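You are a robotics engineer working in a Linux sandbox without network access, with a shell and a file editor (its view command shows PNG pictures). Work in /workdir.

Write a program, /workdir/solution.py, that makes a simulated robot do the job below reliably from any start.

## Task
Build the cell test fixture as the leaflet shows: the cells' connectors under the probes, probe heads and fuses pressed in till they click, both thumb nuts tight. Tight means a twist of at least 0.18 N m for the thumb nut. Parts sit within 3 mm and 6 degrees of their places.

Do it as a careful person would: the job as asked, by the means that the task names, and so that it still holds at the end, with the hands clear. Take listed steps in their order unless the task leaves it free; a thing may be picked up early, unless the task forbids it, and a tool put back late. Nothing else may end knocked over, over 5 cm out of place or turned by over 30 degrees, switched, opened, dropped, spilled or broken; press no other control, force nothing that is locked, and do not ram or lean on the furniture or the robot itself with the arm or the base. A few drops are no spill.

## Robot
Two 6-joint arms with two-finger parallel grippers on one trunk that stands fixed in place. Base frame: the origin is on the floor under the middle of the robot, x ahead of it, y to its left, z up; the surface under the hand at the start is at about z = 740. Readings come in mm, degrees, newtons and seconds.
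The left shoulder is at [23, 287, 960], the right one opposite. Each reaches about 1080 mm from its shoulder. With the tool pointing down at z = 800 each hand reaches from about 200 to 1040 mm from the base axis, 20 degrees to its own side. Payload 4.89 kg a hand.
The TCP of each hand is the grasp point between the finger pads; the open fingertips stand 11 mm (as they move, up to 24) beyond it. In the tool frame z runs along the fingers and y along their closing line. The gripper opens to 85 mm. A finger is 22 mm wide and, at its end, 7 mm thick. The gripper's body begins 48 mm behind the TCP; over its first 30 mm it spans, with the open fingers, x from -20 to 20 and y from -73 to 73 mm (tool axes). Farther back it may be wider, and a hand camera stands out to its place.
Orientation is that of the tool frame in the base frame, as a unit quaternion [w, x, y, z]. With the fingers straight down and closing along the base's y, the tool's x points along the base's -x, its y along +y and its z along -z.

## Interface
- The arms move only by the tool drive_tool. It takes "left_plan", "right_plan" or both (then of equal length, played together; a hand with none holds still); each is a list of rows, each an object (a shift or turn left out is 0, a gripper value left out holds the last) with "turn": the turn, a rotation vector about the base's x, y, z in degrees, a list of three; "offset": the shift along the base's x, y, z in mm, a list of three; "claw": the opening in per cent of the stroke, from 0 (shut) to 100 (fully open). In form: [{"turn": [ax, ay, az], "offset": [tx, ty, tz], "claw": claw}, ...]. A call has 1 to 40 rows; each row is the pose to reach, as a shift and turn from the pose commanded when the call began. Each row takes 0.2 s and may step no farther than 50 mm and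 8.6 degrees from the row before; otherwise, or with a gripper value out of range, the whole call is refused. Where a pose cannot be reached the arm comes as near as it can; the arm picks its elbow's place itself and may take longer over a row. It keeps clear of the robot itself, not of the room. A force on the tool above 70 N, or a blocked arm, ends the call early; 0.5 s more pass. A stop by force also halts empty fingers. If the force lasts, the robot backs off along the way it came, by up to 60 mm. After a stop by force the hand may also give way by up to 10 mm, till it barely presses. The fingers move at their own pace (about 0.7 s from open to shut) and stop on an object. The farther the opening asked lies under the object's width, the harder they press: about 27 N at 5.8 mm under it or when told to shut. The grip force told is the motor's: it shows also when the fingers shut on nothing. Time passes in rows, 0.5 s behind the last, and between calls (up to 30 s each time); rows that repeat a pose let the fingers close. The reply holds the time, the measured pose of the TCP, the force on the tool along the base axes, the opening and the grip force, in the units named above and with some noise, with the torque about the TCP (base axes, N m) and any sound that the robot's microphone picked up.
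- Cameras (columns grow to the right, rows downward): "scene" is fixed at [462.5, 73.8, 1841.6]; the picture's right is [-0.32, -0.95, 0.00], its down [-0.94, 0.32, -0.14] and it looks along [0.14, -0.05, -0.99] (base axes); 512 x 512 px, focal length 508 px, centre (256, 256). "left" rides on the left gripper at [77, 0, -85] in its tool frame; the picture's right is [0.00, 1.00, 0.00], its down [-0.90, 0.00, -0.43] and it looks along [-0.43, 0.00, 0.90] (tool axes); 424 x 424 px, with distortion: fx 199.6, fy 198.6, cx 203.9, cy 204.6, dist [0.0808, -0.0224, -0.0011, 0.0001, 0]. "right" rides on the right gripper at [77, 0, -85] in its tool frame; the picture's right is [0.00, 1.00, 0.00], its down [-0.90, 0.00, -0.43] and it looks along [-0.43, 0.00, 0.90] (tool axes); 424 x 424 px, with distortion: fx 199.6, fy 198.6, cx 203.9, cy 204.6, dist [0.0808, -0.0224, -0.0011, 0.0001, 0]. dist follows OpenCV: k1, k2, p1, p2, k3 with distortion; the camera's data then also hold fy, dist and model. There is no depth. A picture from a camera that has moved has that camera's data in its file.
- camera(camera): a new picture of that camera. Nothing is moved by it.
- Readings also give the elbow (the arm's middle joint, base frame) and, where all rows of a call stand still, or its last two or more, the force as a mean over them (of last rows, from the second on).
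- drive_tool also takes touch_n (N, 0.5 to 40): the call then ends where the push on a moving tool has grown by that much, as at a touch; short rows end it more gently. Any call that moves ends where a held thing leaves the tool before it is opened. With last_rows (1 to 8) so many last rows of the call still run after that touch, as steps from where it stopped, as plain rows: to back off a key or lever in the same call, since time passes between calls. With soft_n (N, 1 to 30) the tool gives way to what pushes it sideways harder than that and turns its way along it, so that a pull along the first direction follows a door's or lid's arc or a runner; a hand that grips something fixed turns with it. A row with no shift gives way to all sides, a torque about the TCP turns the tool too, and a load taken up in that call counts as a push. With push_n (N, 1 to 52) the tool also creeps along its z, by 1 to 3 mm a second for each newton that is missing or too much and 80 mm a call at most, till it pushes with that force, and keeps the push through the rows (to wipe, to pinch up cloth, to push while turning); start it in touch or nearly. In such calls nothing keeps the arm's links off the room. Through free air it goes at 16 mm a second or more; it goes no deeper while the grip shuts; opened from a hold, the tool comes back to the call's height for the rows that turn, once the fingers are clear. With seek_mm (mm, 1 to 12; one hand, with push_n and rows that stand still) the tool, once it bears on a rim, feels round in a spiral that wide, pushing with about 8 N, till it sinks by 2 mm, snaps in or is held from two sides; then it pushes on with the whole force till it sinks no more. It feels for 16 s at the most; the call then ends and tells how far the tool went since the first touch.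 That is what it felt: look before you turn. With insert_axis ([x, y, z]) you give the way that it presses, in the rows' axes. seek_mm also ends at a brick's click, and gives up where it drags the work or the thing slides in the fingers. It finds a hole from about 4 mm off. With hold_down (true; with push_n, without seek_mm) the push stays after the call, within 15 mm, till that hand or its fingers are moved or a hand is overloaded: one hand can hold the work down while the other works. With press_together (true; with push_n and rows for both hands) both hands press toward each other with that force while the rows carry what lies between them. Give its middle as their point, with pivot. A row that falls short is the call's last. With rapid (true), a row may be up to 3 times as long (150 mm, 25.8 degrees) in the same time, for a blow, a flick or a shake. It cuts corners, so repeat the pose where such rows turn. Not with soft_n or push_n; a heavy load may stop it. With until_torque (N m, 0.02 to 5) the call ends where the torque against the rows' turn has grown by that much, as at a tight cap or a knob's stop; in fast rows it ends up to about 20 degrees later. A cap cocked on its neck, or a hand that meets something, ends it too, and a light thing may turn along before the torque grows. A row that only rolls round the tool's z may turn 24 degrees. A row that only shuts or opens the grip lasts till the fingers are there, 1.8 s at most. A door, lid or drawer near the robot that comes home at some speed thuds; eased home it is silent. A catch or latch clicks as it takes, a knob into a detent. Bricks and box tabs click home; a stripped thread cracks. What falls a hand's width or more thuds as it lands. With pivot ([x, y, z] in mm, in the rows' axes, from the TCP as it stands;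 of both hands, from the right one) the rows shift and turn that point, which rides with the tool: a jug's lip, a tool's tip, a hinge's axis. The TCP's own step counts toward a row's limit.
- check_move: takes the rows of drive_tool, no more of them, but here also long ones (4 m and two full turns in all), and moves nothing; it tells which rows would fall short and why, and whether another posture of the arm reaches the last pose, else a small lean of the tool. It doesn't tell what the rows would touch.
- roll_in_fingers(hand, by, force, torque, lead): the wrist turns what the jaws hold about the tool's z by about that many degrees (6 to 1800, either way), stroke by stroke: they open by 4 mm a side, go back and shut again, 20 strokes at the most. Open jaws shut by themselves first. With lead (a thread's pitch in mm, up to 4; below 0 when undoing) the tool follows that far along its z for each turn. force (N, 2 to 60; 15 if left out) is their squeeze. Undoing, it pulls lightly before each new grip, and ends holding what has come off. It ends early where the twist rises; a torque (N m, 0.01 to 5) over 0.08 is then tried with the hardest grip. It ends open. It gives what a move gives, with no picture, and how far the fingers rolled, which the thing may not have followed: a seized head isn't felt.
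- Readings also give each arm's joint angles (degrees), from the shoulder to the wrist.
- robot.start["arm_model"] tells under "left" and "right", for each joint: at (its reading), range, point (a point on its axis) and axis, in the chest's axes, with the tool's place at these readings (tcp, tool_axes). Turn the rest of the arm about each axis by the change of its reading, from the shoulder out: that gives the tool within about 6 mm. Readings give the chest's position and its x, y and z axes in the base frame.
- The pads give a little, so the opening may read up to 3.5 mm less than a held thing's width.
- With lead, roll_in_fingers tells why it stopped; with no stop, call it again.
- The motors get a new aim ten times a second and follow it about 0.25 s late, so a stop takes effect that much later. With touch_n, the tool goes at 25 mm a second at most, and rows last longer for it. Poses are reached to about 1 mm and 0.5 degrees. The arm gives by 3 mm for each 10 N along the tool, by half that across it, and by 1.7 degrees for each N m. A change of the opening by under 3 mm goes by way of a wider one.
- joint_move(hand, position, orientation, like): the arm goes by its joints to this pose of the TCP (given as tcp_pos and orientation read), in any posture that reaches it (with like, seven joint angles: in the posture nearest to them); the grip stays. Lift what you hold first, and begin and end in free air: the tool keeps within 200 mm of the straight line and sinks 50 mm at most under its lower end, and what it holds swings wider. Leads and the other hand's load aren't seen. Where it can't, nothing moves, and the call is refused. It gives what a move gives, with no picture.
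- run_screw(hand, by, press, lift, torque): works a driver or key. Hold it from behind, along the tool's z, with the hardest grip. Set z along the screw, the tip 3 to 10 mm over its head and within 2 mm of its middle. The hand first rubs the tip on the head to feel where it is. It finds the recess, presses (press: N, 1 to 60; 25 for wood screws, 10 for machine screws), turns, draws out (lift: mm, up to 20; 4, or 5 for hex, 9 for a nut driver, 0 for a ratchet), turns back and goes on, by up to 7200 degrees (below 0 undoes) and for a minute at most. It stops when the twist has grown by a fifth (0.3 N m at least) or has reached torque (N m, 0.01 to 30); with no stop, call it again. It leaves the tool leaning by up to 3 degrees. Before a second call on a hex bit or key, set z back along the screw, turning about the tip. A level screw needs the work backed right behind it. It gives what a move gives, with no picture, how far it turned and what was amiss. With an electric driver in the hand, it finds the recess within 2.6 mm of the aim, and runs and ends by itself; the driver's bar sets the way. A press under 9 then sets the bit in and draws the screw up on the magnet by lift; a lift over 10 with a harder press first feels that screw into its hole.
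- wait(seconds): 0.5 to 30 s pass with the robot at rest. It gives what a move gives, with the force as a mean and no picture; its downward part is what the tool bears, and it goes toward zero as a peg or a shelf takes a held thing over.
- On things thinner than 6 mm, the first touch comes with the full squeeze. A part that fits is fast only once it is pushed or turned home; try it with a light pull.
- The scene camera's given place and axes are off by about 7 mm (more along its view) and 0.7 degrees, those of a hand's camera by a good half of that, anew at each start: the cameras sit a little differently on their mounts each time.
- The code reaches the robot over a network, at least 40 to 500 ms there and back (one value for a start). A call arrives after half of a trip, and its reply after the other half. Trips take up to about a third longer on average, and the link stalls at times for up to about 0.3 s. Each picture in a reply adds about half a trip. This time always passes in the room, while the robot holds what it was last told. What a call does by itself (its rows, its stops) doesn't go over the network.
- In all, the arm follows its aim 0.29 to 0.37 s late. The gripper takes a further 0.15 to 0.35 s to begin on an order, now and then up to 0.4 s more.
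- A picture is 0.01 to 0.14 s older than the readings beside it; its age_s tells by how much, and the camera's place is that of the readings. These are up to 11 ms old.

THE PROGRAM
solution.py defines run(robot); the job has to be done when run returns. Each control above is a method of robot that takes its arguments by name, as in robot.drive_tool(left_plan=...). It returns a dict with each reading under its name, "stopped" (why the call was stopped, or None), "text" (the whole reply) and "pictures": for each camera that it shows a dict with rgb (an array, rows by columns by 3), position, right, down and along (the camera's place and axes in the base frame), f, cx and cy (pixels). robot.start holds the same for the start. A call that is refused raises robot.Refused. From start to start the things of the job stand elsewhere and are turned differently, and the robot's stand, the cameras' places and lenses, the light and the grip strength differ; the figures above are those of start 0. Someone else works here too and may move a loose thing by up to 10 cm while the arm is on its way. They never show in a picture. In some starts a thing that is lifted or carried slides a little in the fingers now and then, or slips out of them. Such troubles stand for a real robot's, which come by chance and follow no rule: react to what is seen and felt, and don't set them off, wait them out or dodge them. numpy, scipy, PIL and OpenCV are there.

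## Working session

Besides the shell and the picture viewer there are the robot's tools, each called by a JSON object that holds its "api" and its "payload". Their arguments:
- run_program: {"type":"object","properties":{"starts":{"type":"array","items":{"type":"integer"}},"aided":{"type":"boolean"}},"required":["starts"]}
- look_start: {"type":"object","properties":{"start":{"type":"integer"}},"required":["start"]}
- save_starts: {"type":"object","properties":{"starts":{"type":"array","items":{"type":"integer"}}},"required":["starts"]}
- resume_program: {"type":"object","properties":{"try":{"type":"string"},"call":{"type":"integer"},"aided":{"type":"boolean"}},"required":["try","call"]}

Start 0 reads:
clock: 0.0
left_tcp_pos: [541.4, 145.0, 1064.6]
left_orientation: [0.0, 0.0, 1.0, 0.0]
left_force: [0.0, -0.1, -0.9]
left_wrist_torque: [0.01, -0.03, 0.0]
left_width: 84.9
left_grasp_force: 0.0
left_joint angles: [15.7, 7.2, 0.0, 93.8, 101.1, 90.0, 15.7]
left_elbow: [108.9, 398.7, 1380.5]
right_tcp_pos: [643.2, -256.1, 1053.6]
right_orientation: [0.0, 0.0, 1.0, 0.0]
right_force: [-0.3, -0.4, 0.9]
right_wrist_torque: [-0.02, 0.0, 0.0]
right_width: 85.0
right_grasp_force: 0.0
right_joint angles: [2.9, 14.5, 0.0, 86.7, 101.2, 90.0, 2.9]
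right_elbow: [167.4, -407.2, 1372.3]
chest position: [0.2, -0.1, 960.1]
chest axes: [[1.0, -0.0002, 0.0], [0.0002, 1.0, 0.0], [0.0, 0.0, 1.0]]
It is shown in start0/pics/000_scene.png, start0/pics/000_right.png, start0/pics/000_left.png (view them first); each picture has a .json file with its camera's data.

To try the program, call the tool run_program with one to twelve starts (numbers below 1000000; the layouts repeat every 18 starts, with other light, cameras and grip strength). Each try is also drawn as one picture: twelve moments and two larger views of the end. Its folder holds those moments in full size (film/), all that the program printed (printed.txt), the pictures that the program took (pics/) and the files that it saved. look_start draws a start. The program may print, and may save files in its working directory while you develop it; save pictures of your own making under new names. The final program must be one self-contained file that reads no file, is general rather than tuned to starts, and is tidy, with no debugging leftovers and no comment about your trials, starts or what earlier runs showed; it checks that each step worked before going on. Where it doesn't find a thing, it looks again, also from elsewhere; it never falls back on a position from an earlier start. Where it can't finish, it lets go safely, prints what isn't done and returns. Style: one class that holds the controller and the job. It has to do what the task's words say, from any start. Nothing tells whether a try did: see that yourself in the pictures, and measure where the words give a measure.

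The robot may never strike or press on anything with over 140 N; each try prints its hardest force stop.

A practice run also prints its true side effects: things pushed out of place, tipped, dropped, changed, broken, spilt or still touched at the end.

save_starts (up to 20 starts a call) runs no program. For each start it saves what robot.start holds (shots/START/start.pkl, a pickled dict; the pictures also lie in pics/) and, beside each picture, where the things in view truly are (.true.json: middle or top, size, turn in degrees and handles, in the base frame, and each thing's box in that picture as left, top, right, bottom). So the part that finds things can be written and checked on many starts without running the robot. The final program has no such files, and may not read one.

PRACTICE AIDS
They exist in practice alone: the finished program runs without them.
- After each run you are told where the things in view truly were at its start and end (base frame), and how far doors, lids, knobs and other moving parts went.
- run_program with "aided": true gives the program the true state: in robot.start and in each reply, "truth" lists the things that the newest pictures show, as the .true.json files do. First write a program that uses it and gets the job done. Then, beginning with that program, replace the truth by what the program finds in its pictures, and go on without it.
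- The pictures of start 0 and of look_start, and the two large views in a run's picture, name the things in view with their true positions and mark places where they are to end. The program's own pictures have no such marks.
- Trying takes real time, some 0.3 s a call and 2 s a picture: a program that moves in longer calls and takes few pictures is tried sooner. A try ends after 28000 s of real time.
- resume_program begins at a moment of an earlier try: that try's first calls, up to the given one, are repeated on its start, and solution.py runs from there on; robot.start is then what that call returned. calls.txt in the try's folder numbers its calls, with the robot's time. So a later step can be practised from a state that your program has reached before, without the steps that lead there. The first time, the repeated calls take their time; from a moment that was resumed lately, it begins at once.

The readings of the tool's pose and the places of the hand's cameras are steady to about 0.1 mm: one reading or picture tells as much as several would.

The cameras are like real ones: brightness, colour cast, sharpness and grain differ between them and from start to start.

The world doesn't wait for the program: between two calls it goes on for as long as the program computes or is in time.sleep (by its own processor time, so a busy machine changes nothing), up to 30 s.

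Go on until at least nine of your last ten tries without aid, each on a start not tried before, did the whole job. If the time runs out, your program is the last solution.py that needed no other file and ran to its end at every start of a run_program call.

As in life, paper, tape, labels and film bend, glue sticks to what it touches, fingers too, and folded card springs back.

```bash
cd /workdir; ls -laR . | head -50; cat start0/pics/*.json; nproc; free -g; python3 -c "import cv2, scipy, numpy; print(cv2.__version__, scipy.__version__, numpy.__version__)"
```

```text
.:
total 16
drwxr-xr-x  4 agent agent 4096 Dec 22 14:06 .
drwxr-xr-x 22 root  root  4096 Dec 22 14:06 ..
drwxr-xr-x  2 agent agent 4096 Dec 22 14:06 pics
drwxr-xr-x  3 agent agent 4096 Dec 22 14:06 start0

./pics:
total 8
drwxr-xr-x 2 agent agent 4096 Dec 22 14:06 .
drwxr-xr-x 4 agent agent 4096 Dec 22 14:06 ..

./start0:
total 12
drwxr-xr-x 3 agent agent 4096 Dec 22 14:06 .
drwxr-xr-x 4 agent agent 4096 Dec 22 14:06 ..
drwxr-xr-x 2 agent agent 4096 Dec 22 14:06 pics

./start0/pics:
total 832
drwxr-xr-x 2 agent agent   4096 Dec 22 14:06 .
drwxr-xr-x 3 agent agent   4096 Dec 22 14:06 ..
-rw-r--r-- 1 agent agent    272 Jan  1  1970 000_left.json
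-rw-r--r-- 1 agent agent 241630 Jan  1  1970 000_left.png
-rw-r--r-- 1 agent agent    273 Jan  1  1970 000_right.json
-rw-r--r-- 1 agent agent 223327 Jan  1  1970 000_right.png
-rw-r--r-- 1 agent agent    195 Jan  1  1970 000_scene.json
-rw-r--r-- 1 agent agent 361234 Jan  1  1970 000_scene.png
{"position": [465.4, 144.2, 1148.7], "right": [0.0003, 1.0, 0.0006], "down": [0.9031, -0.0005, 0.4295], "along": [0.4295, 0.0004, -0.9031], "f": 199.6, "cx": 203.9, "cy": 204.6, "fy": 198.6, "dist": [0.0808, -0.0224, -0.0011, 0.0001, 0], "model": "radial", "age_s": 0.023}{"position": [566.8, -256.7, 1138.7], "right": [0.0006, 1.0, 0.0009], "down": [0.9031, -0.0009, 0.4295], "along": [0.4295, 0.0006, -0.9031], "f": 199.6, "cx": 203.9, "cy": 204.6, "fy": 198.6, "dist": [0.0808, -0.0224, -0.0011, 0.0001, 0], "model": "radial", "age_s": 0.042}{"position": [462.5, 73.8, 1841.6], "right": [-0.3249, -0.9458, 0.0], "down": [-0.9359, 0.3215, -0.1443], "along": [0.1365, -0.0469, -0.9895], "f": 507.7, "cx": 256.0, "cy": 256.0, "age_s": 0.07}2
               total        used        free      shared  buff/cache   available
Mem:               3           0           3           0           0           3
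Swap:              0           0           0
4.12.0 1.16.1 2.3.5
```

View /workdir/start0/pics/000_scene.png

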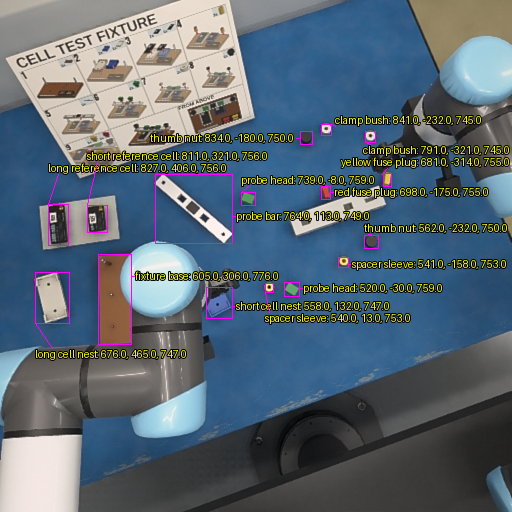

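View /workdir/start0/pics/000_right.png

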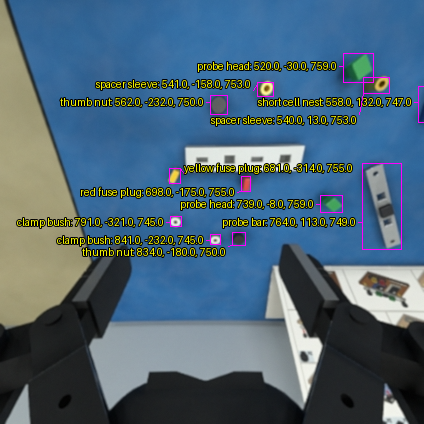

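View /workdir/start0/pics/000_left.png

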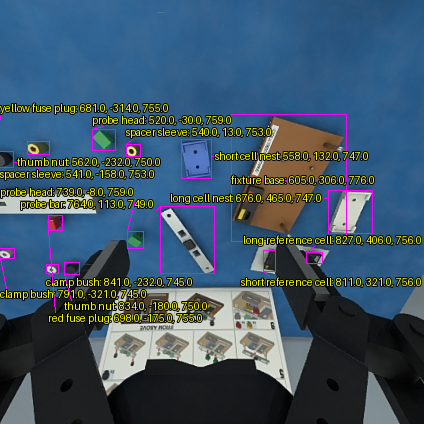

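{"api": "save_starts", "payload": {"starts": [0,1,2,3,4,5,6,7,8,9,10,11,12,13,14,15,16,17]}}

```text
shots/0: start.pkl, pics/000_scene.true.json, pics/000_right.true.json, pics/000_left.true.json
shots/1: start.pkl, pics/000_scene.true.json, pics/000_right.true.json, pics/000_left.true.json
shots/2: start.pkl, pics/000_scene.true.json, pics/000_right.true.json, pics/000_left.true.json
shots/3: start.pkl, pics/000_scene.true.json, pics/000_right.true.json, pics/000_left.true.json
shots/4: start.pkl, pics/000_scene.true.json, pics/000_right.true.json, pics/000_left.true.json
shots/5: start.pkl, pics/000_scene.true.json, pics/000_right.true.json, pics/000_left.true.json
shots/6: start.pkl, pics/000_scene.true.json, pics/000_right.true.json, pics/000_left.true.json
shots/7: start.pkl, pics/000_scene.true.json, pics/000_right.true.json, pics/000_left.true.json
shots/8: start.pkl, pics/000_scene.true.json, pics/000_right.true.json, pics/000_left.true.json
shots/9: start.pkl, pics/000_scene.true.json, pics/000_right.true.json, pics/000_left.true.json
shots/10: start.pkl, pics/000_scene.true.json, pics/000_right.true.json, pics/000_left.true.json
shots/11: start.pkl, pics/000_scene.true.json, pics/000_right.true.json, pics/000_left.true.json
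shots/12: start.pkl, pics/000_scene.true.json, pics/000_right.true.json, pics/000_left.true.json
shots/13: start.pkl, pics/000_scene.true.json, pics/000_right.true.json, pics/000_left.true.json
shots/14: start.pkl, pics/000_scene.true.json, pics/000_right.true.json, pics/000_left.true.json
shots/15: start.pkl, pics/000_scene.true.json, pics/000_right.true.json, pics/000_left.true.json
shots/16: start.pkl, pics/000_scene.true.json, pics/000_right.true.json, pics/000_left.true.json
shots/17: start.pkl, pics/000_scene.true.json, pics/000_right.true.json, pics/000_left.true.json
```

{"api": "look_start", "payload": {"start": 1}}

```text
clock: 0.0
left_tcp_pos: [688.5, 323.8, 1008.5]
left_orientation: [0.0, 0.0, 1.0, 0.0]
left_force: [0.0, 0.0, 0.6]
left_wrist_torque: [-0.04, -0.03, -0.01]
left_width: 85.4
left_grasp_force: 0.1
left_joint angles: [-3.5, 20.0, 0.0, 86.2, 106.1, 90.0, -3.5]
left_elbow: [204.6, 425.3, 1358.1]
right_tcp_pos: [622.6, -263.9, 1039.4]
right_orientation: [0.0, 0.0, 1.0, 0.0]
right_force: [0.2, 0.0, 0.4]
right_wrist_torque: [-0.01, -0.04, -0.02]
right_width: 85.5
right_grasp_force: 0.0
right_joint angles: [2.3, 11.9, 0.0, 92.0, 103.9, 90.0, 2.3]
right_elbow: [148.6, -409.4, 1376.5]
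chest position: [0.0, -0.2, 959.8]
chest axes: [[1.0, -0.0002, 0.0], [0.0002, 1.0, 0.0], [0.0, 0.0, 1.0]]
pictures: runs/002_start1/pics/000_scene.png, runs/002_start1/pics/000_right.png, runs/002_start1/pics/000_left.png
```

```bash
cd /workdir; ls -R shots/0 runs; cat shots/0/pics/000_scene.true.json; echo; python3 -c "
import pickle
s=pickle.load(open('shots/0/start.pkl','rb'))
for k,v in s.items():
    if k!='pictures': print(k,':',v)
for k,v in s['pictures'].items(): print(k,{a:(b if a!='rgb' else b.shape) for a,b in v.items()})
"
```

```text
runs:
002_start1

runs/002_start1:
pics

runs/002_start1/pics:
000_left.json
000_left.png
000_right.json
000_right.png
000_scene.json
000_scene.png

shots/0:
pics
start.pkl

shots/0/pics:
000_left.json
000_left.png
000_left.true.json
000_right.json
000_right.png
000_right.true.json
000_scene.json
000_scene.png
000_scene.true.json
{"time_s": 0.0, "things": [{"name": "fixture base", "centre": [605.0, 306.0, 776.0], "size": [220.0, 135.0, 72.0], "yaw": -16.0, "tilt": 0, "foot_top_z": [740.0, 812.0], "box": [98, 254, 131, 344]}, {"name": "long cell nest", "centre": [676.0, 465.0, 747.0], "size": [48.0, 99.0, 14.0], "yaw": 88.0, "tilt": 0, "foot_top_z": [740.0, 754.0], "box": [35, 272, 69, 323]}, {"name": "long reference cell", "centre": [827.0, 406.0, 756.0], "size": [88.0, 37.0, 5.0], "yaw": -11.0, "tilt": 0, "foot_top_z": [754.0, 759.0], "box": [48, 204, 68, 245]}, {"name": "short cell nest", "centre": [558.0, 132.0, 747.0], "size": [49.0, 69.0, 14.0], "yaw": 98.0, "tilt": 0, "foot_top_z": [740.0, 754.0], "box": [206, 287, 232, 318]}, {"name": "short reference cell", "centre": [811.0, 321.0, 756.0], "size": [58.0, 38.0, 5.0], "yaw": -11.0, "tilt": 0, "foot_top_z": [754.0, 759.0], "box": [87, 205, 107, 232]}, {"name": "probe bar",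 "centre": [764.0, 113.0, 749.0], "size": [208.0, 28.0, 18.0], "yaw": 30.0, "tilt": 0, "foot_top_z": [740.0, 758.0], "box": [155, 174, 232, 243]}, {"name": "spacer sleeve", "centre": [541.0, -158.0, 753.0], "size": [18.0, 18.0, 26.0], "yaw": 35.0, "tilt": 0, "foot_top_z": [740.0, 766.0], "box": [338, 257, 348, 267]}, {"name": "clamp bush", "centre": [841.0, -232.0, 745.0], "size": [22.0, 22.0, 10.0], "yaw": -94.0, "tilt": 0, "foot_top_z": [740.0, 750.0], "box": [321, 124, 331, 135]}, {"name": "spacer sleeve", "centre": [540.0, 13.0, 753.0], "size": [18.0, 18.0, 26.0], "yaw": -10.0, "tilt": 0, "foot_top_z": [740.0, 766.0], "box": [265, 283, 273, 292]}, {"name": "clamp bush", "centre": [791.0, -321.0, 745.0], "size": [22.0, 22.0, 10.0], "yaw": -72.0, "tilt": 0, "foot_top_z": [740.0, 750.0], "box": [365, 131, 375, 142]}, {"name": "thumb nut", "centre": [562.0, -232.0, 750.0], "size": [28.0, 28.0, 21.0], "yaw": -87.0, "tilt": 0, "foot_top_z": [740.0, 761.0], "box": [364, 235, 378, 248]}, {"name": "probe head", "centre": [520.0, -30.0, 759.0], "size": [26.0, 20.0, 38.0], "yaw": 38.0, "tilt": 0, "foot_top_z": [740.0, 778.0], "box": [284, 282, 299, 296]}, {"name": "thumb nut", "centre": [834.0, -180.0, 750.0], "size": [28.0, 28.0, 21.0], "yaw": 47.0, "tilt": 0, "foot_top_z": [740.0, 761.0], "box": [300, 131, 312, 144]}, {"name": "probe head", "centre": [739.0, -8.0, 759.0], "size": [26.0, 20.0, 38.0], "yaw": 48.0, "tilt": 0, "foot_top_z": [740.0, 778.0], "box": [241, 192, 255, 205]}, {"name": "red fuse plug", "centre": [698.0, -175.0, 755.0], "size": [26.0, 12.0, 30.0], "yaw": 177.0, "tilt": 0, "foot_top_z": [740.0, 770.0], "box": [321, 186, 330, 199]}, {"name": "yellow fuse plug", "centre": [681.0, -314.0, 755.0], "size": [26.0, 12.0, 30.0], "yaw": 150.0, "tilt": 0, "foot_top_z":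 [740.0, 770.0], "box": [383, 173, 391, 186]}]}
stopped : None
text : clock: 0.0
left_tcp_pos: [541.4, 145.0, 1064.6]
left_orientation: [0.0, 0.0, 1.0, 0.0]
left_force: [0.0, -0.1, -0.9]
left_wrist_torque: [0.01, -0.03, 0.0]
left_width: 84.9
left_grasp_force: 0.0
left_joint angles: [15.7, 7.2, 0.0, 93.8, 101.1, 90.0, 15.7]
left_elbow: [108.9, 398.7, 1380.5]
right_tcp_pos: [643.2, -256.1, 1053.6]
right_orientation: [0.0, 0.0, 1.0, 0.0]
right_force: [-0.3, -0.4, 0.9]
right_wrist_torque: [-0.02, 0.0, 0.0]
right_width: 85.0
right_grasp_force: 0.0
right_joint angles: [2.9, 14.5, 0.0, 86.7, 101.2, 90.0, 2.9]
right_elbow: [167.4, -407.2, 1372.3]
chest position: [0.2, -0.1, 960.1]
chest axes: [[1.0, -0.0002, 0.0], [0.0002, 1.0, 0.0], [0.0, 0.0, 1.0]]
clock : 0.0
left_tcp_pos : [541.4, 145.0, 1064.6]
left_orientation : [0.0, 0.0, 1.0, 0.0]
left_force : [0.0, -0.1, -0.9]
left_wrist_torque : [0.01, -0.03, 0.0]
left_width : 84.9
left_grasp_force : 0.0
left_joint angles : [15.7, 7.2, 0.0, 93.8, 101.1, 90.0, 15.7]
left_elbow : [108.9, 398.7, 1380.5]
right_tcp_pos : [643.2, -256.1, 1053.6]
right_orientation : [0.0, 0.0, 1.0, 0.0]
right_force : [-0.3, -0.4, 0.9]
right_wrist_torque : [-0.02, 0.0, 0.0]
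right_width : 85.0
right_grasp_force : 0.0
right_joint angles : [2.9, 14.5, 0.0, 86.7, 101.2, 90.0, 2.9]
right_elbow : [167.4, -407.2, 1372.3]
chest position : [0.2, -0.1, 960.1]
chest axes : [[1.0, -0.0002, 0.0], [0.0002, 1.0, 0.0], [0.0, 0.0, 1.0]]
arm_model : {'left': {'at': [15.75, 7.2, 0.0, 93.84, 101.06, 89.99, 15.74], 'range': [[-170.0, 170.0], [-95.0, 112.0], [0.0, 0.0], [2.0, 164.0], [-66.0, 273.0], [-170.0, 170.0], [-175.0, 175.0]], 'point': [[60.0, 420.0, 0.0], [22.6, 287.2, 0.0], [22.6, 287.2, 0.0], [109.4, 398.8, 421.6], [479.7, 294.4, 346.5], [445.2, 172.2, 346.5], [541.5, 145.0, 246.6]], 'axis': [[0.0, 0.0, -1.0], [0.2714, 0.9625, 0.0], [0.0, 0.0, 0.0], [0.2714, 0.9625, 0.0], [-0.2714, -0.9625, 0.0], [0.9625, -0.2714, 0.0003], [-0.0002, 0.0003, 1.0]], 'slides': [False, False, False, False, False, False, False], 'tcp': [541.5, 144.9, 104.5], 'tool_axes': [[-1.0, 0.0, -0.0002], [0.0, 1.0, -0.0003], [0.0002, -0.0003, -1.0]]}, 'right': {'at': [2.92, 14.49, 0.0, 86.68, 101.17, 90.0, 2.93], 'range': [[-170.0, 170.0], [-95.0, 112.0], [0.0, 0.0], [2.0, 164.0], [-66.0, 273.0], [-170.0, 170.0], [-175.0, 175.0]], 'point': [[60.0, -420.0, 0.0], [53.0, -282.2, 0.0], [53.0, -282.2, 0.0], [165.9, -407.6, 411.5], [549.9, -388.0, 335.5], [543.5, -261.2, 335.5], [643.3, -256.1, 235.5]], 'axis': [[0.0, 0.0, 1.0], [-0.051, 0.9987, 0.0], [0.0, 0.0, 0.0], [-0.051, 0.9987, 0.0], [0.051, -0.9987, 0.0], [-0.9987, -0.051, 0.0], [0.0, 0.0, -1.0]], 'slides': [False, False, False, False, False, False, False], 'tcp': [643.4, -256.1, 93.5], 'tool_axes': [[-1.0, 0.0002, 0.0], [0.0002, 1.0, 0.0], [0.0, 0.0, -1.0]]}}
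scene {'position': array([ 462.5,   73.8, 1841.6]), 'right': array([-0.3249, -0.9458,  0.    ]), 'down': array([-0.9359,  0.3215, -0.1443]), 'along': array([ 0.1365, -0.0469, -0.9895]), 'f': 507.7, 'cx': 256.0, 'cy': 256.0, 'age_s': 0.07, 'rgb': (512, 512, 3)}
right {'position': array([ 566.8, -256.7, 1138.7]), 'right': array([6.e-04, 1.e+00, 9.e-04]), 'down': array([ 9.031e-01, -9.000e-04,  4.295e-01]), 'along': array([ 4.295e-01,  6.000e-04, -9.031e-01]), 'f': 199.6, 'cx': 203.9, 'cy': 204.6, 'fy': 198.6, 'dist': array([ 0.0808, -0.0224, -0.0011,  0.0001,  0.    ]), 'model': 'radial', 'age_s': 0.042, 'rgb': (424, 424, 3)}
left {'position': array([ 465.4,  144.2, 1148.7]), 'right': array([3.e-04, 1.e+00, 6.e-04]), 'down': array([ 9.031e-01, -5.000e-04,  4.295e-01]), 'along': array([ 4.295e-01,  4.000e-04, -9.031e-01]), 'f': 199.6, 'cx': 203.9, 'cy': 204.6, 'fy': 198.6, 'dist': array([ 0.0808, -0.0224, -0.0011,  0.0001,  0.    ]), 'model': 'radial', 'age_s': 0.023, 'rgb': (424, 424, 3)}
```

```bash
cd /workdir; mkdir -p tmp; python3 -c "
import cv2, numpy as np
ims=[cv2.imread(f'shots/{i}/pics/000_scene.png') for i in range(18)]
for k in range(3):
    g=np.vstack([np.hstack(ims[k*6+j*3:k*6+j*3+3]) for j in range(2)])
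    cv2.imwrite(f'tmp/scenes{k}.png',g)
cv2.imwrite('tmp/s0.png',cv2.resize(ims[0],None,fx=3,fy=3,interpolation=cv2.INTER_CUBIC))
"
```

```text
(no output)
```

View /workdir/tmp/s0.png

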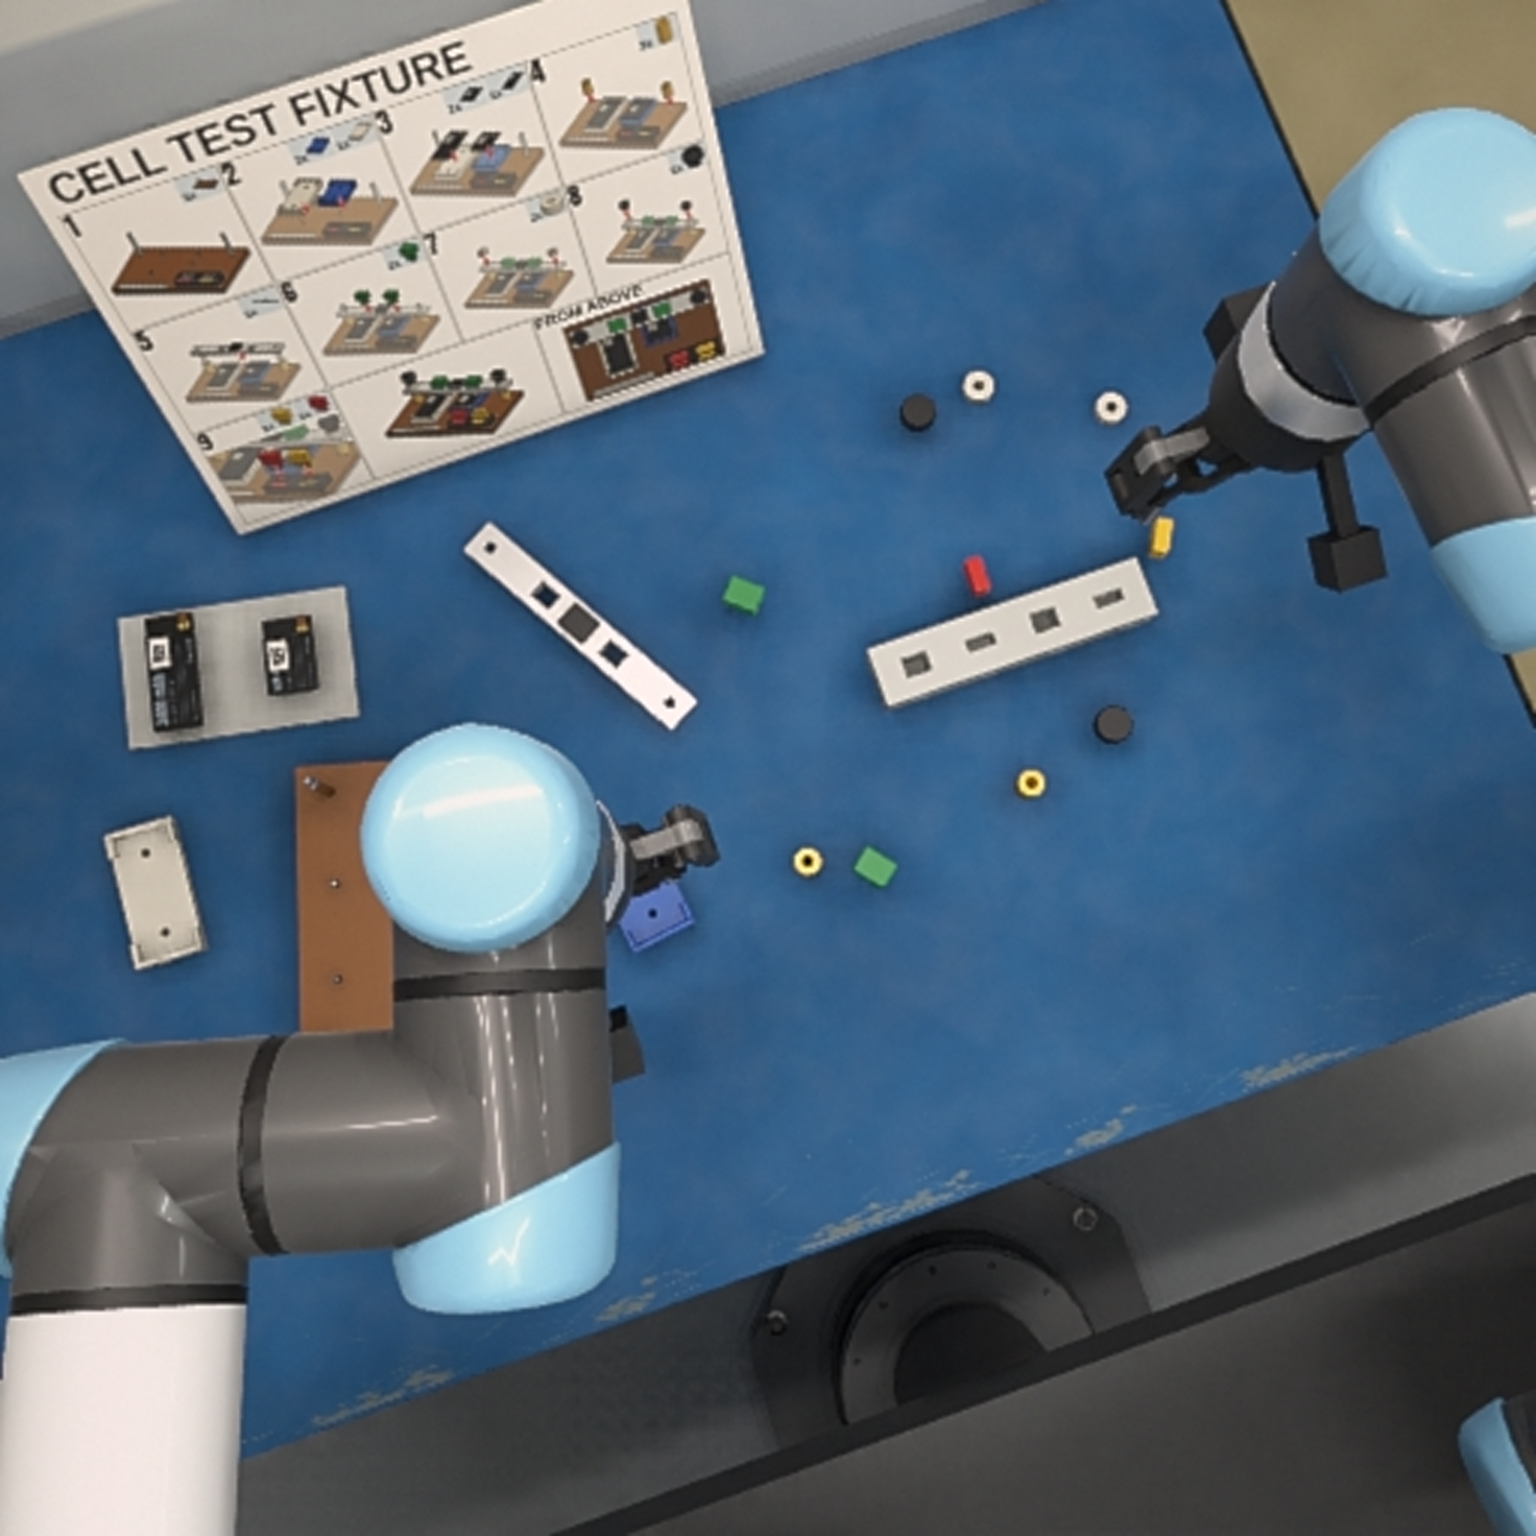

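View /workdir/tmp/scenes0.png

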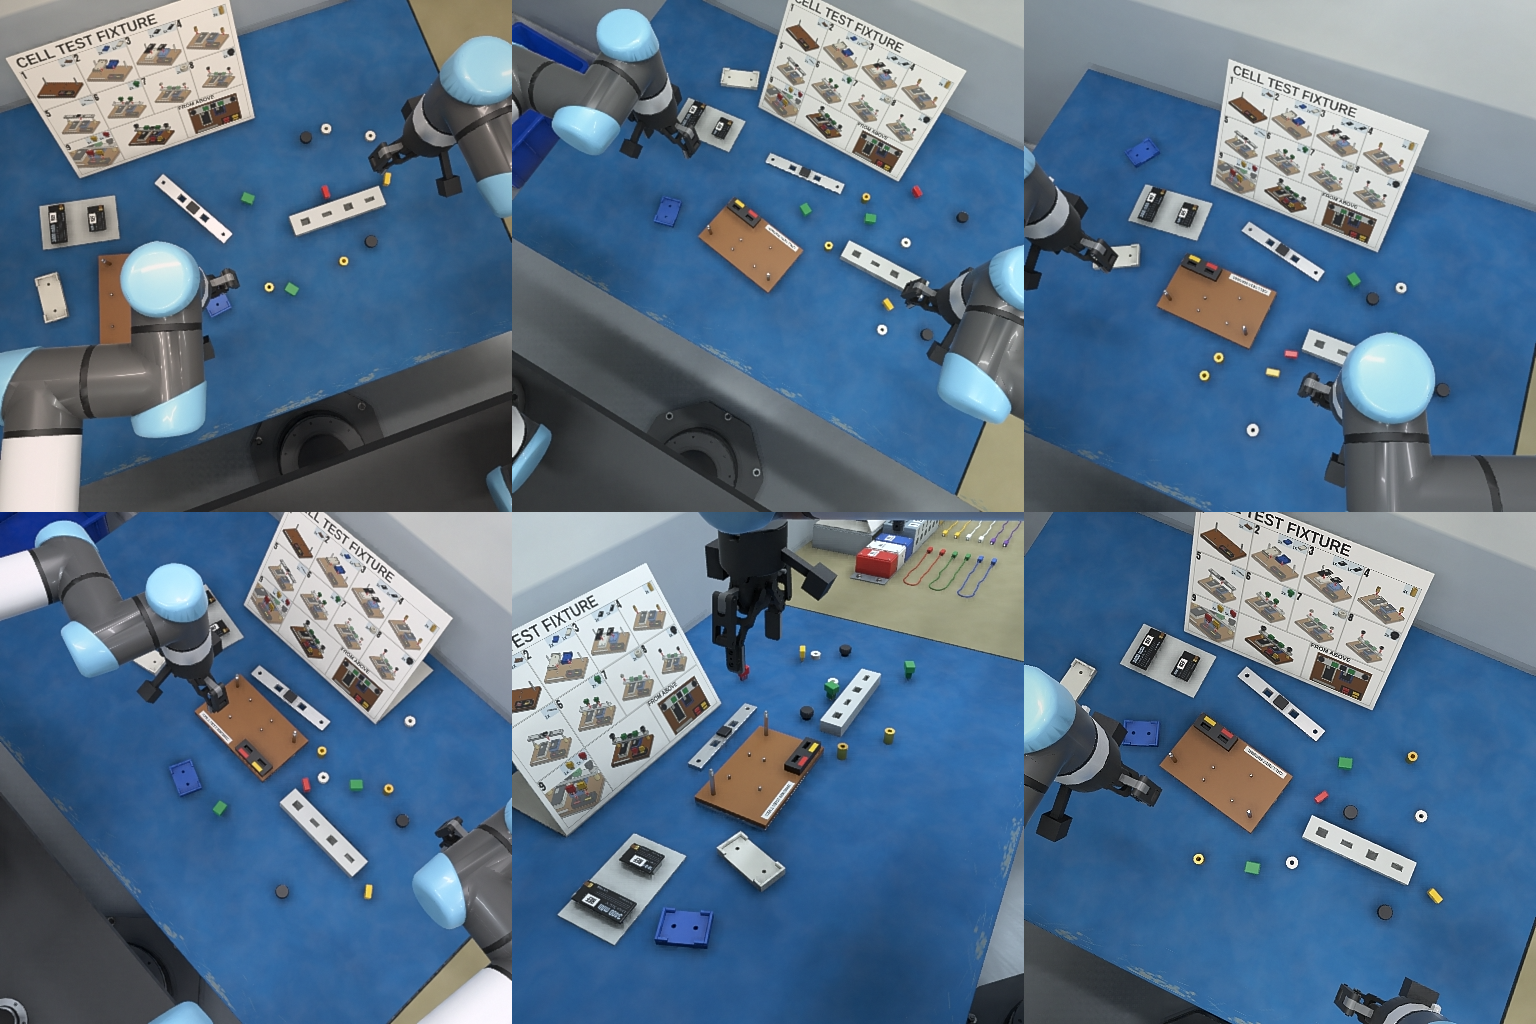

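View /workdir/tmp/scenes1.png

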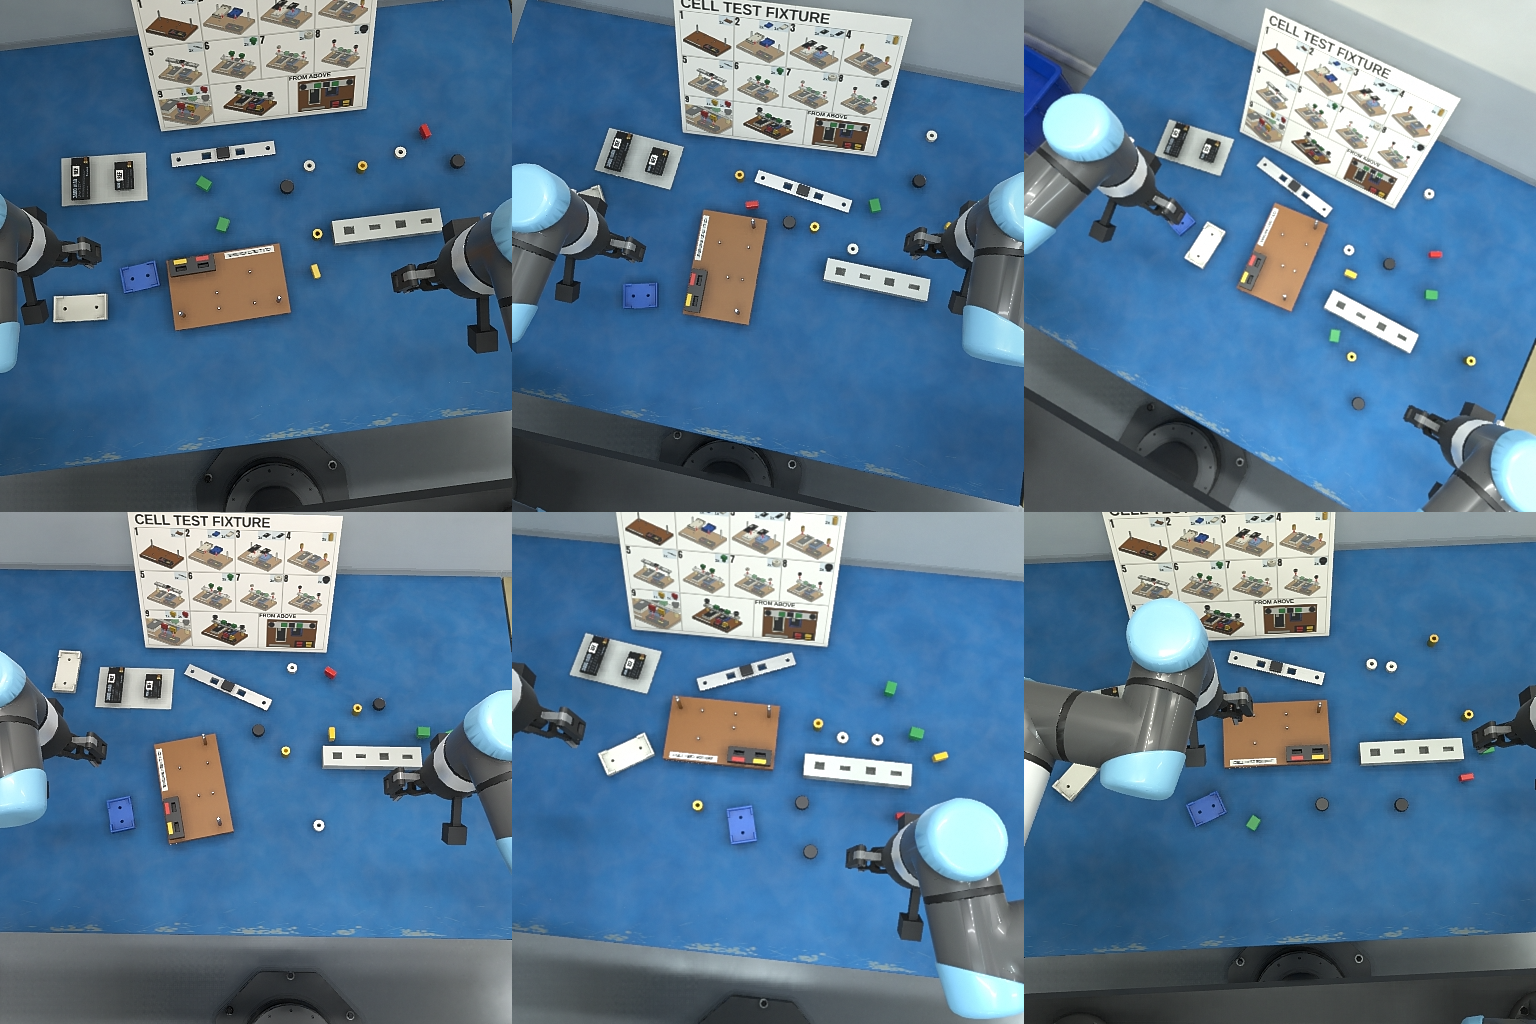

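View /workdir/tmp/scenes2.png

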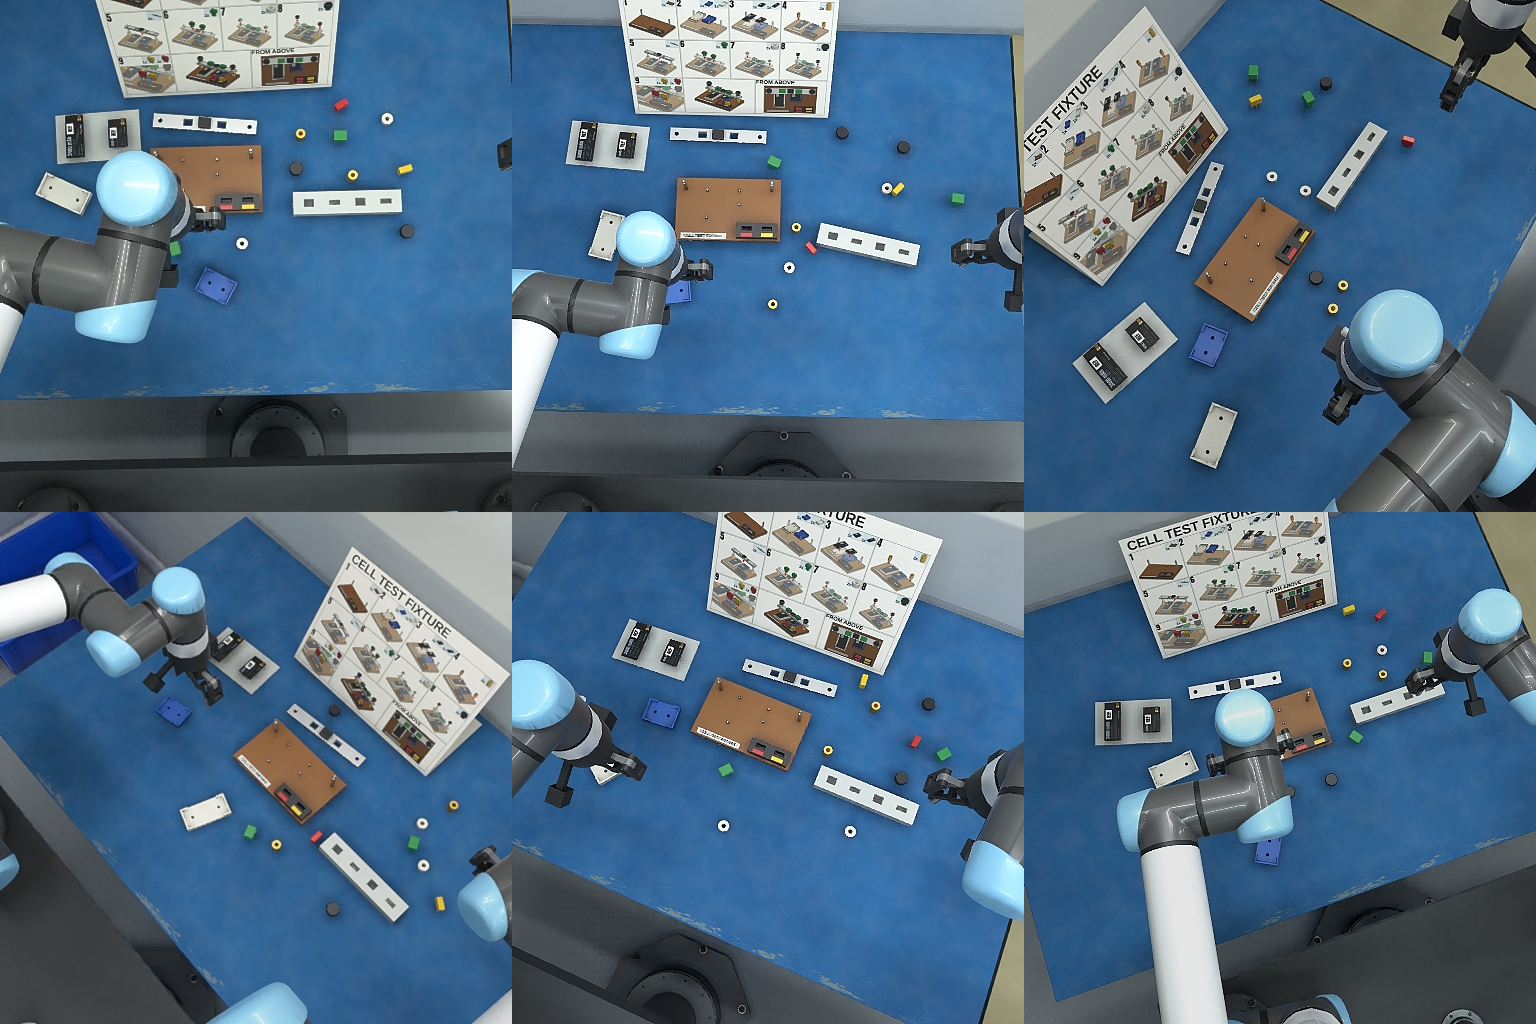

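```bash
cd /workdir; cat > tmp/tr.py <<'E'
import json,pickle,numpy as np
from collections import defaultdict
D=defaultdict(list)
for i in range(18):
    s=pickle.load(open(f'shots/{i}/start.pkl','rb'))
    T={}
    for c in ['scene','left','right']:
        for t in json.load(open(f'shots/{i}/pics/000_{c}.true.json'))['things']:
            T[(t['name'],tuple(t.get('centre',[])))]=t
    p=s['pictures']
    print(i,len(T),'scene',p['scene']['position'],p['scene']['f'],'L',s['left_tcp_pos'],'R',s['right_tcp_pos'], p['left']['f'],p['left']['cx'],p['left']['cy'],p['right']['f'],s['chest position'],p['left']['rgb'].shape,p['scene']['rgb'].shape)
    for t in T.values(): D[t['name']].append((i,t))
for n,l in D.items():
    print(n,len(l))
    c=np.array([t['centre'] for i,t in l]); print('  range',c.min(0),c.max(0)); print('  sizes',set(tuple(t['size']) for i,t in l), set(t['tilt'] for i,t in l), set(k for i,t in l for k in t))
    if len(l)<=18: print('  ',[(i,int(t['centre'][0]),int(t['centre'][1]),int(t['yaw'])) for i,t in l])
E
python3 tmp/tr.py
```

```text
0 16 scene [ 462.5   73.8 1841.6] 507.7 L [541.4, 145.0, 1064.6] R [643.2, -256.1, 1053.6] 199.6 203.9 204.6 199.6 [0.2, -0.1, 960.1] (424, 424, 3) (512, 512, 3)
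1 16 scene [ 380.7  -69.3 1797.7] 450.7 L [688.5, 323.8, 1008.5] R [622.6, -263.9, 1039.4] 199.6 203.9 204.6 199.6 [0.0, -0.2, 959.8] (424, 424, 3) (512, 512, 3)
2 16 scene [ 456.4  -33.6 1816.2] 520.1 L [630.4, 390.9, 1044.3] R [553.8, -85.6, 1084.2] 199.6 203.9 204.6 199.6 [0.0, -0.1, 960.1] (424, 424, 3) (512, 512, 3)
3 16 scene [ 266.7 -289.  2105.8] 673.2 L [540.2, 150.6, 1080.8] R [648.9, -365.3, 1076.7] 199.6 203.9 204.6 199.6 [0.1, 0.0, 959.8] (424, 424, 3) (512, 512, 3)
4 16 scene [ 335.7  781.4 1416.8] 564.9 L [652.9, 237.2, 1061.0] R [651.6, -337.9, 1048.7] 199.6 203.9 204.6 199.6 [-0.1, -0.1, 959.8] (424, 424, 3) (512, 512, 3)
5 16 scene [ 592.2   11.9 1790.2] 554.6 L [651.8, 273.1, 1074.5] R [533.0, -174.3, 1025.3] 199.6 203.9 204.6 199.6 [0.1, 0.2, 959.9] (424, 424, 3) (512, 512, 3)
6 16 scene [ 422.6   -6.5 1823.9] 567.3 L [600.3, 268.5, 1003.5] R [497.8, -257.3, 1088.3] 199.6 203.9 204.6 199.6 [-0.2, 0.1, 960.0] (424, 424, 3) (512, 512, 3)
7 16 scene [ 398.3  -70.2 1862.1] 551.4 L [510.5, 231.9, 1013.0] R [600.9, -289.1, 1046.3] 199.6 203.9 204.6 199.6 [0.1, -0.0, 960.1] (424, 424, 3) (512, 512, 3)
8 16 scene [ 483.6 -140.9 1808.4] 472.7 L [602.7, 168.3, 1050.6] R [505.3, -428.8, 1015.9] 199.6 203.9 204.6 199.6 [0.0, 0.1, 959.9] (424, 424, 3) (512, 512, 3)
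9 16 scene [ 340.7  115.8 1847.7] 538.4 L [598.5, 419.8, 1024.2] R [540.6, -147.9, 1056.7] 199.6 203.9 204.6 199.6 [-0.0, -0.0, 960.1] (424, 424, 3) (512, 512, 3)
10 16 scene [ 454.1   15.7 1809.1] 553.6 L [661.0, 351.7, 1079.6] R [537.7, -157.9, 1022.4] 199.6 203.9 204.6 199.6 [-0.1, -0.0, 960.0] (424, 424, 3) (512, 512, 3)
11 16 scene [ 358.5   44.3 1850.5] 548.8 L [593.7, 146.9, 1072.8] R [545.9, -326.7, 1019.4] 199.6 203.9 204.6 199.6 [-0.0, 0.0, 959.9] (424, 424, 3) (512, 512, 3)
12 16 scene [ 460.7   33.8 1813.3] 540.9 L [578.2, 158.0, 992.9] R [639.7, -341.8, 1093.0] 199.6 203.9 204.6 199.6 [0.0, 0.0, 960.0] (424, 424, 3) (512, 512, 3)
13 16 scene [ 304.6   46.9 2186.5] 703.4 L [515.7, 219.7, 989.6] R [534.5, -300.7, 1089.3] 199.6 203.9 204.6 199.6 [0.1, -0.0, 960.0] (424, 424, 3) (512, 512, 3)
14 16 scene [ 561.7  318.9 1767.6] 554.4 L [533.1, 172.9, 1008.9] R [624.7, -271.0, 1078.5] 199.6 203.9 204.6 199.6 [-0.1, 0.1, 960.0] (424, 424, 3) (512, 512, 3)
15 16 scene [ 212.2 -284.  2082.4] 662.6 L [562.0, 271.1, 996.7] R [683.2, -379.5, 988.1] 199.6 203.9 204.6 199.6 [-0.0, -0.1, 959.8] (424, 424, 3) (512, 512, 3)
16 16 scene [ 434.2 -124.3 1785.7] 517.0 L [528.9, 185.2, 987.9] R [666.5, -348.1, 1035.7] 199.6 203.9 204.6 199.6 [0.1, 0.1, 960.0] (424, 424, 3) (512, 512, 3)
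17 16 scene [ 286.1  258.8 2178.7] 661.1 L [513.6, 224.8, 1069.0] R [542.8, -140.2, 1051.0] 199.6 203.9 204.6 199.6 [-0.0, 0.0, 960.0] (424, 424, 3) (512, 512, 3)
fixture base 18
  range [564. -43. 776.] [803. 306. 776.]
  sizes {(220.0, 135.0, 72.0)} {0} {'name', 'centre', 'foot_top_z', 'tilt', 'box', 'yaw', 'size'}
   [(0, 605, 306, -16), (1, 651, 126, 80), (2, 715, 227, 86), (3, 653, 140, -90), (4, 703, 140, -90), (5, 782, 204, 78), (6, 573, 33, 92), (7, 564, 70, -178), (8, 689, -43, -175), (9, 628, 246, -168), (10, 803, 140, -90), (11, 652, 40, -90), (12, 703, 140, -90), (13, 702, 140, -90), (14, 803, 40, -90), (15, 652, 90, -90), (16, 752, 40, -90), (17, 624, 144, -90)]
long cell nest 18
  range [455. 129. 747.] [1048.  564.  747.]
  sizes {(48.0, 99.0, 14.0)} {0} {'name', 'centre', 'foot_top_z', 'tilt', 'box', 'yaw', 'size'}
   [(0, 676, 465, 88), (1, 1048, 385, 22), (2, 726, 478, -154), (3, 595, 436, -167), (4, 625, 314, 72), (5, 815, 564, 86), (6, 567, 316, -4), (7, 631, 402, -149), (8, 628, 129, 88), (9, 899, 547, -93), (10, 738, 325, -148), (11, 585, 452, -131), (12, 684, 425, 154), (13, 641, 393, -103), (14, 678, 351, -167), (15, 455, 142, 71), (16, 557, 301, 145), (17, 616, 382, 5)]
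long reference cell 18
  range [725. 298. 756.] [946. 480. 756.]
  sizes {(88.0, 37.0, 5.0)} {0} {'name', 'centre', 'foot_top_z', 'tilt', 'box', 'yaw', 'size'}
   [(0, 827, 406, -11), (1, 884, 433, 4), (2, 870, 460, 3), (3, 768, 454, -10), (4, 763, 480, 1), (5, 946, 459, -1), (6, 822, 298, -3), (7, 758, 349, -3), (8, 822, 320, 10), (9, 864, 433, -1), (10, 943, 426, -9), (11, 725, 382, 9), (12, 798, 401, 3), (13, 847, 448, -4), (14, 912, 365, -13), (15, 762, 425, 5), (16, 828, 347, 4), (17, 761, 477, -16)]
short cell nest 18
  range [386.  79. 747.] [993. 551. 747.]
  sizes {(49.0, 69.0, 14.0)} {0} {'name', 'centre', 'foot_top_z', 'tilt', 'box', 'yaw', 'size'}
   [(0, 558, 132, 98), (1, 625, 347, -76), (2, 993, 551, 58), (3, 471, 149, -21), (4, 644, 456, 113), (5, 782, 391, 22), (6, 612, 199, 6), (7, 469, 227, -165), (8, 654, 217, -19), (9, 568, 394, -77), (10, 620, 79, 104), (11, 503, 189, 23), (12, 493, 124, -28), (13, 527, 247, 7), (14, 778, 228, -169), (15, 560, 378, 11), (16, 698, 225, 5), (17, 386, 242, -118)]
short reference cell 18
  range [737. 212. 756.] [944. 394. 756.]
  sizes {(58.0, 38.0, 5.0)} {0} {'name', 'centre', 'foot_top_z', 'tilt', 'box', 'yaw', 'size'}
   [(0, 811, 321, -11), (1, 890, 347, 4), (2, 875, 374, 3), (3, 753, 369, -10), (4, 765, 394, 1), (5, 944, 373, -1), (6, 817, 212, -3), (7, 754, 264, -3), (8, 836, 236, 10), (9, 863, 347, -1), (10, 929, 341, -9), (11, 738, 297, 9), (12, 802, 315, 3), (13, 840, 363, -4), (14, 892, 281, -13), (15, 770, 339, 5), (16, 833, 261, 4), (17, 737, 394, -16)]
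probe bar 18
  range [755. -53. 749.] [958. 194. 749.]
  sizes {(208.0, 28.0, 18.0)} {0} {'name', 'centre', 'foot_top_z', 'tilt', 'box', 'yaw', 'size'}
   [(0, 764, 113, 30), (1, 884, 100, -86), (2, 873, 138, -104), (3, 765, 134, -85), (4, 822, 74, -89), (5, 954, 168, -106), (6, 840, 12, -90), (7, 755, -53, -97), (8, 853, 14, 80), (9, 866, 180, -115), (10, 943, 107, 113), (11, 800, 34, -107), (12, 819, 142, -96), (13, 870, 167, -91), (14, 958, 11, -74), (15, 776, 100, -84), (16, 881, 6, -85), (17, 755, 194, -99)]
spacer sleeve 36
  range [ 502. -514.  753.] [957. 183. 753.]
  sizes {(18.0, 18.0, 26.0)} {0} {'name', 'centre', 'foot_top_z', 'tilt', 'box', 'yaw', 'size'}
clamp bush 36
  range [ 497. -340.  745.] [988.  72. 745.]
  sizes {(22.0, 22.0, 10.0)} {0} {'name', 'centre', 'foot_top_z', 'tilt', 'box', 'yaw', 'size'}
thumb nut 36
  range [ 455. -447.  750.] [967. 161. 750.]
  sizes {(28.0, 28.0, 21.0)} {0} {'name', 'centre', 'foot_top_z', 'tilt', 'box', 'yaw', 'size'}
probe head 36
  range [ 467. -417.  759.] [1045.  201.  759.]
  sizes {(26.0, 20.0, 38.0)} {0} {'name', 'centre', 'foot_top_z', 'tilt', 'box', 'yaw', 'size'}
red fuse plug 18
  range [ 540. -392.  755.] [971.  45. 755.]
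  sizes {(26.0, 12.0, 30.0)} {0} {'name', 'centre', 'foot_top_z', 'tilt', 'box', 'yaw', 'size'}
   [(0, 698, -175, 177), (1, 971, -171, 55), (2, 660, 37, -76), (3, 645, -39, 57), (4, 894, -117, 73), (5, 811, 18, -31), (6, 832, -392, -166), (7, 700, 45, -72), (8, 855, -348, 118), (9, 899, -51, -126), (10, 667, -227, -84), (11, 540, -341, 96), (12, 845, -130, -60), (13, 621, -34, -138), (14, 682, -346, -167), (15, 587, -61, -178), (16, 845, -290, -9), (17, 800, -171, -63)]
yellow fuse plug 18
  range [ 579. -366.  755.] [1004.   58.  755.]
  sizes {(26.0, 12.0, 30.0)} {0} {'name', 'centre', 'foot_top_z', 'tilt', 'box', 'yaw', 'size'}
   [(0, 681, -314, 150), (1, 677, -228, 61), (2, 612, 58, 100), (3, 580, -283, -143), (4, 819, -251, 115), (5, 731, -242, -116), (6, 579, -135, 10), (7, 737, -366, 66), (8, 723, -198, 93), (9, 751, -50, 0), (10, 794, -296, 111), (11, 670, -219, 52), (12, 712, -250, 105), (13, 753, -217, 137), (14, 1004, -253, 61), (15, 673, -328, 54), (16, 931, -144, -175), (17, 835, -107, -88)]
```

View /workdir/runs/002_start1/pics/000_scene.png

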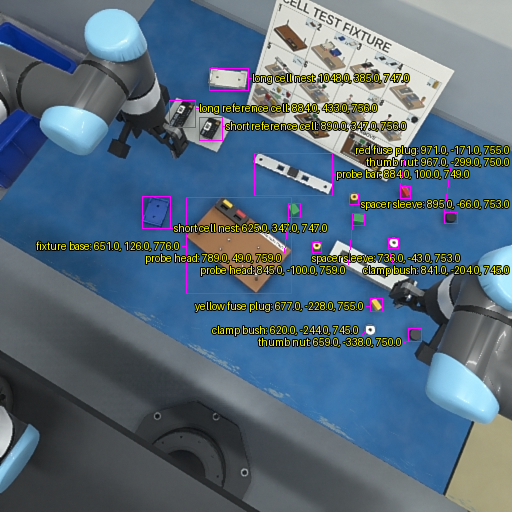

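```bash
cd /workdir; python3 -c "
import cv2, numpy as np
im=cv2.imread('shots/4/pics/000_scene.png')
cv2.imwrite('tmp/s4.png',cv2.resize(im[100:460,40:420],None,fx=4,fy=4,interpolation=cv2.INTER_CUBIC))
"
```

```text
(no output)
```

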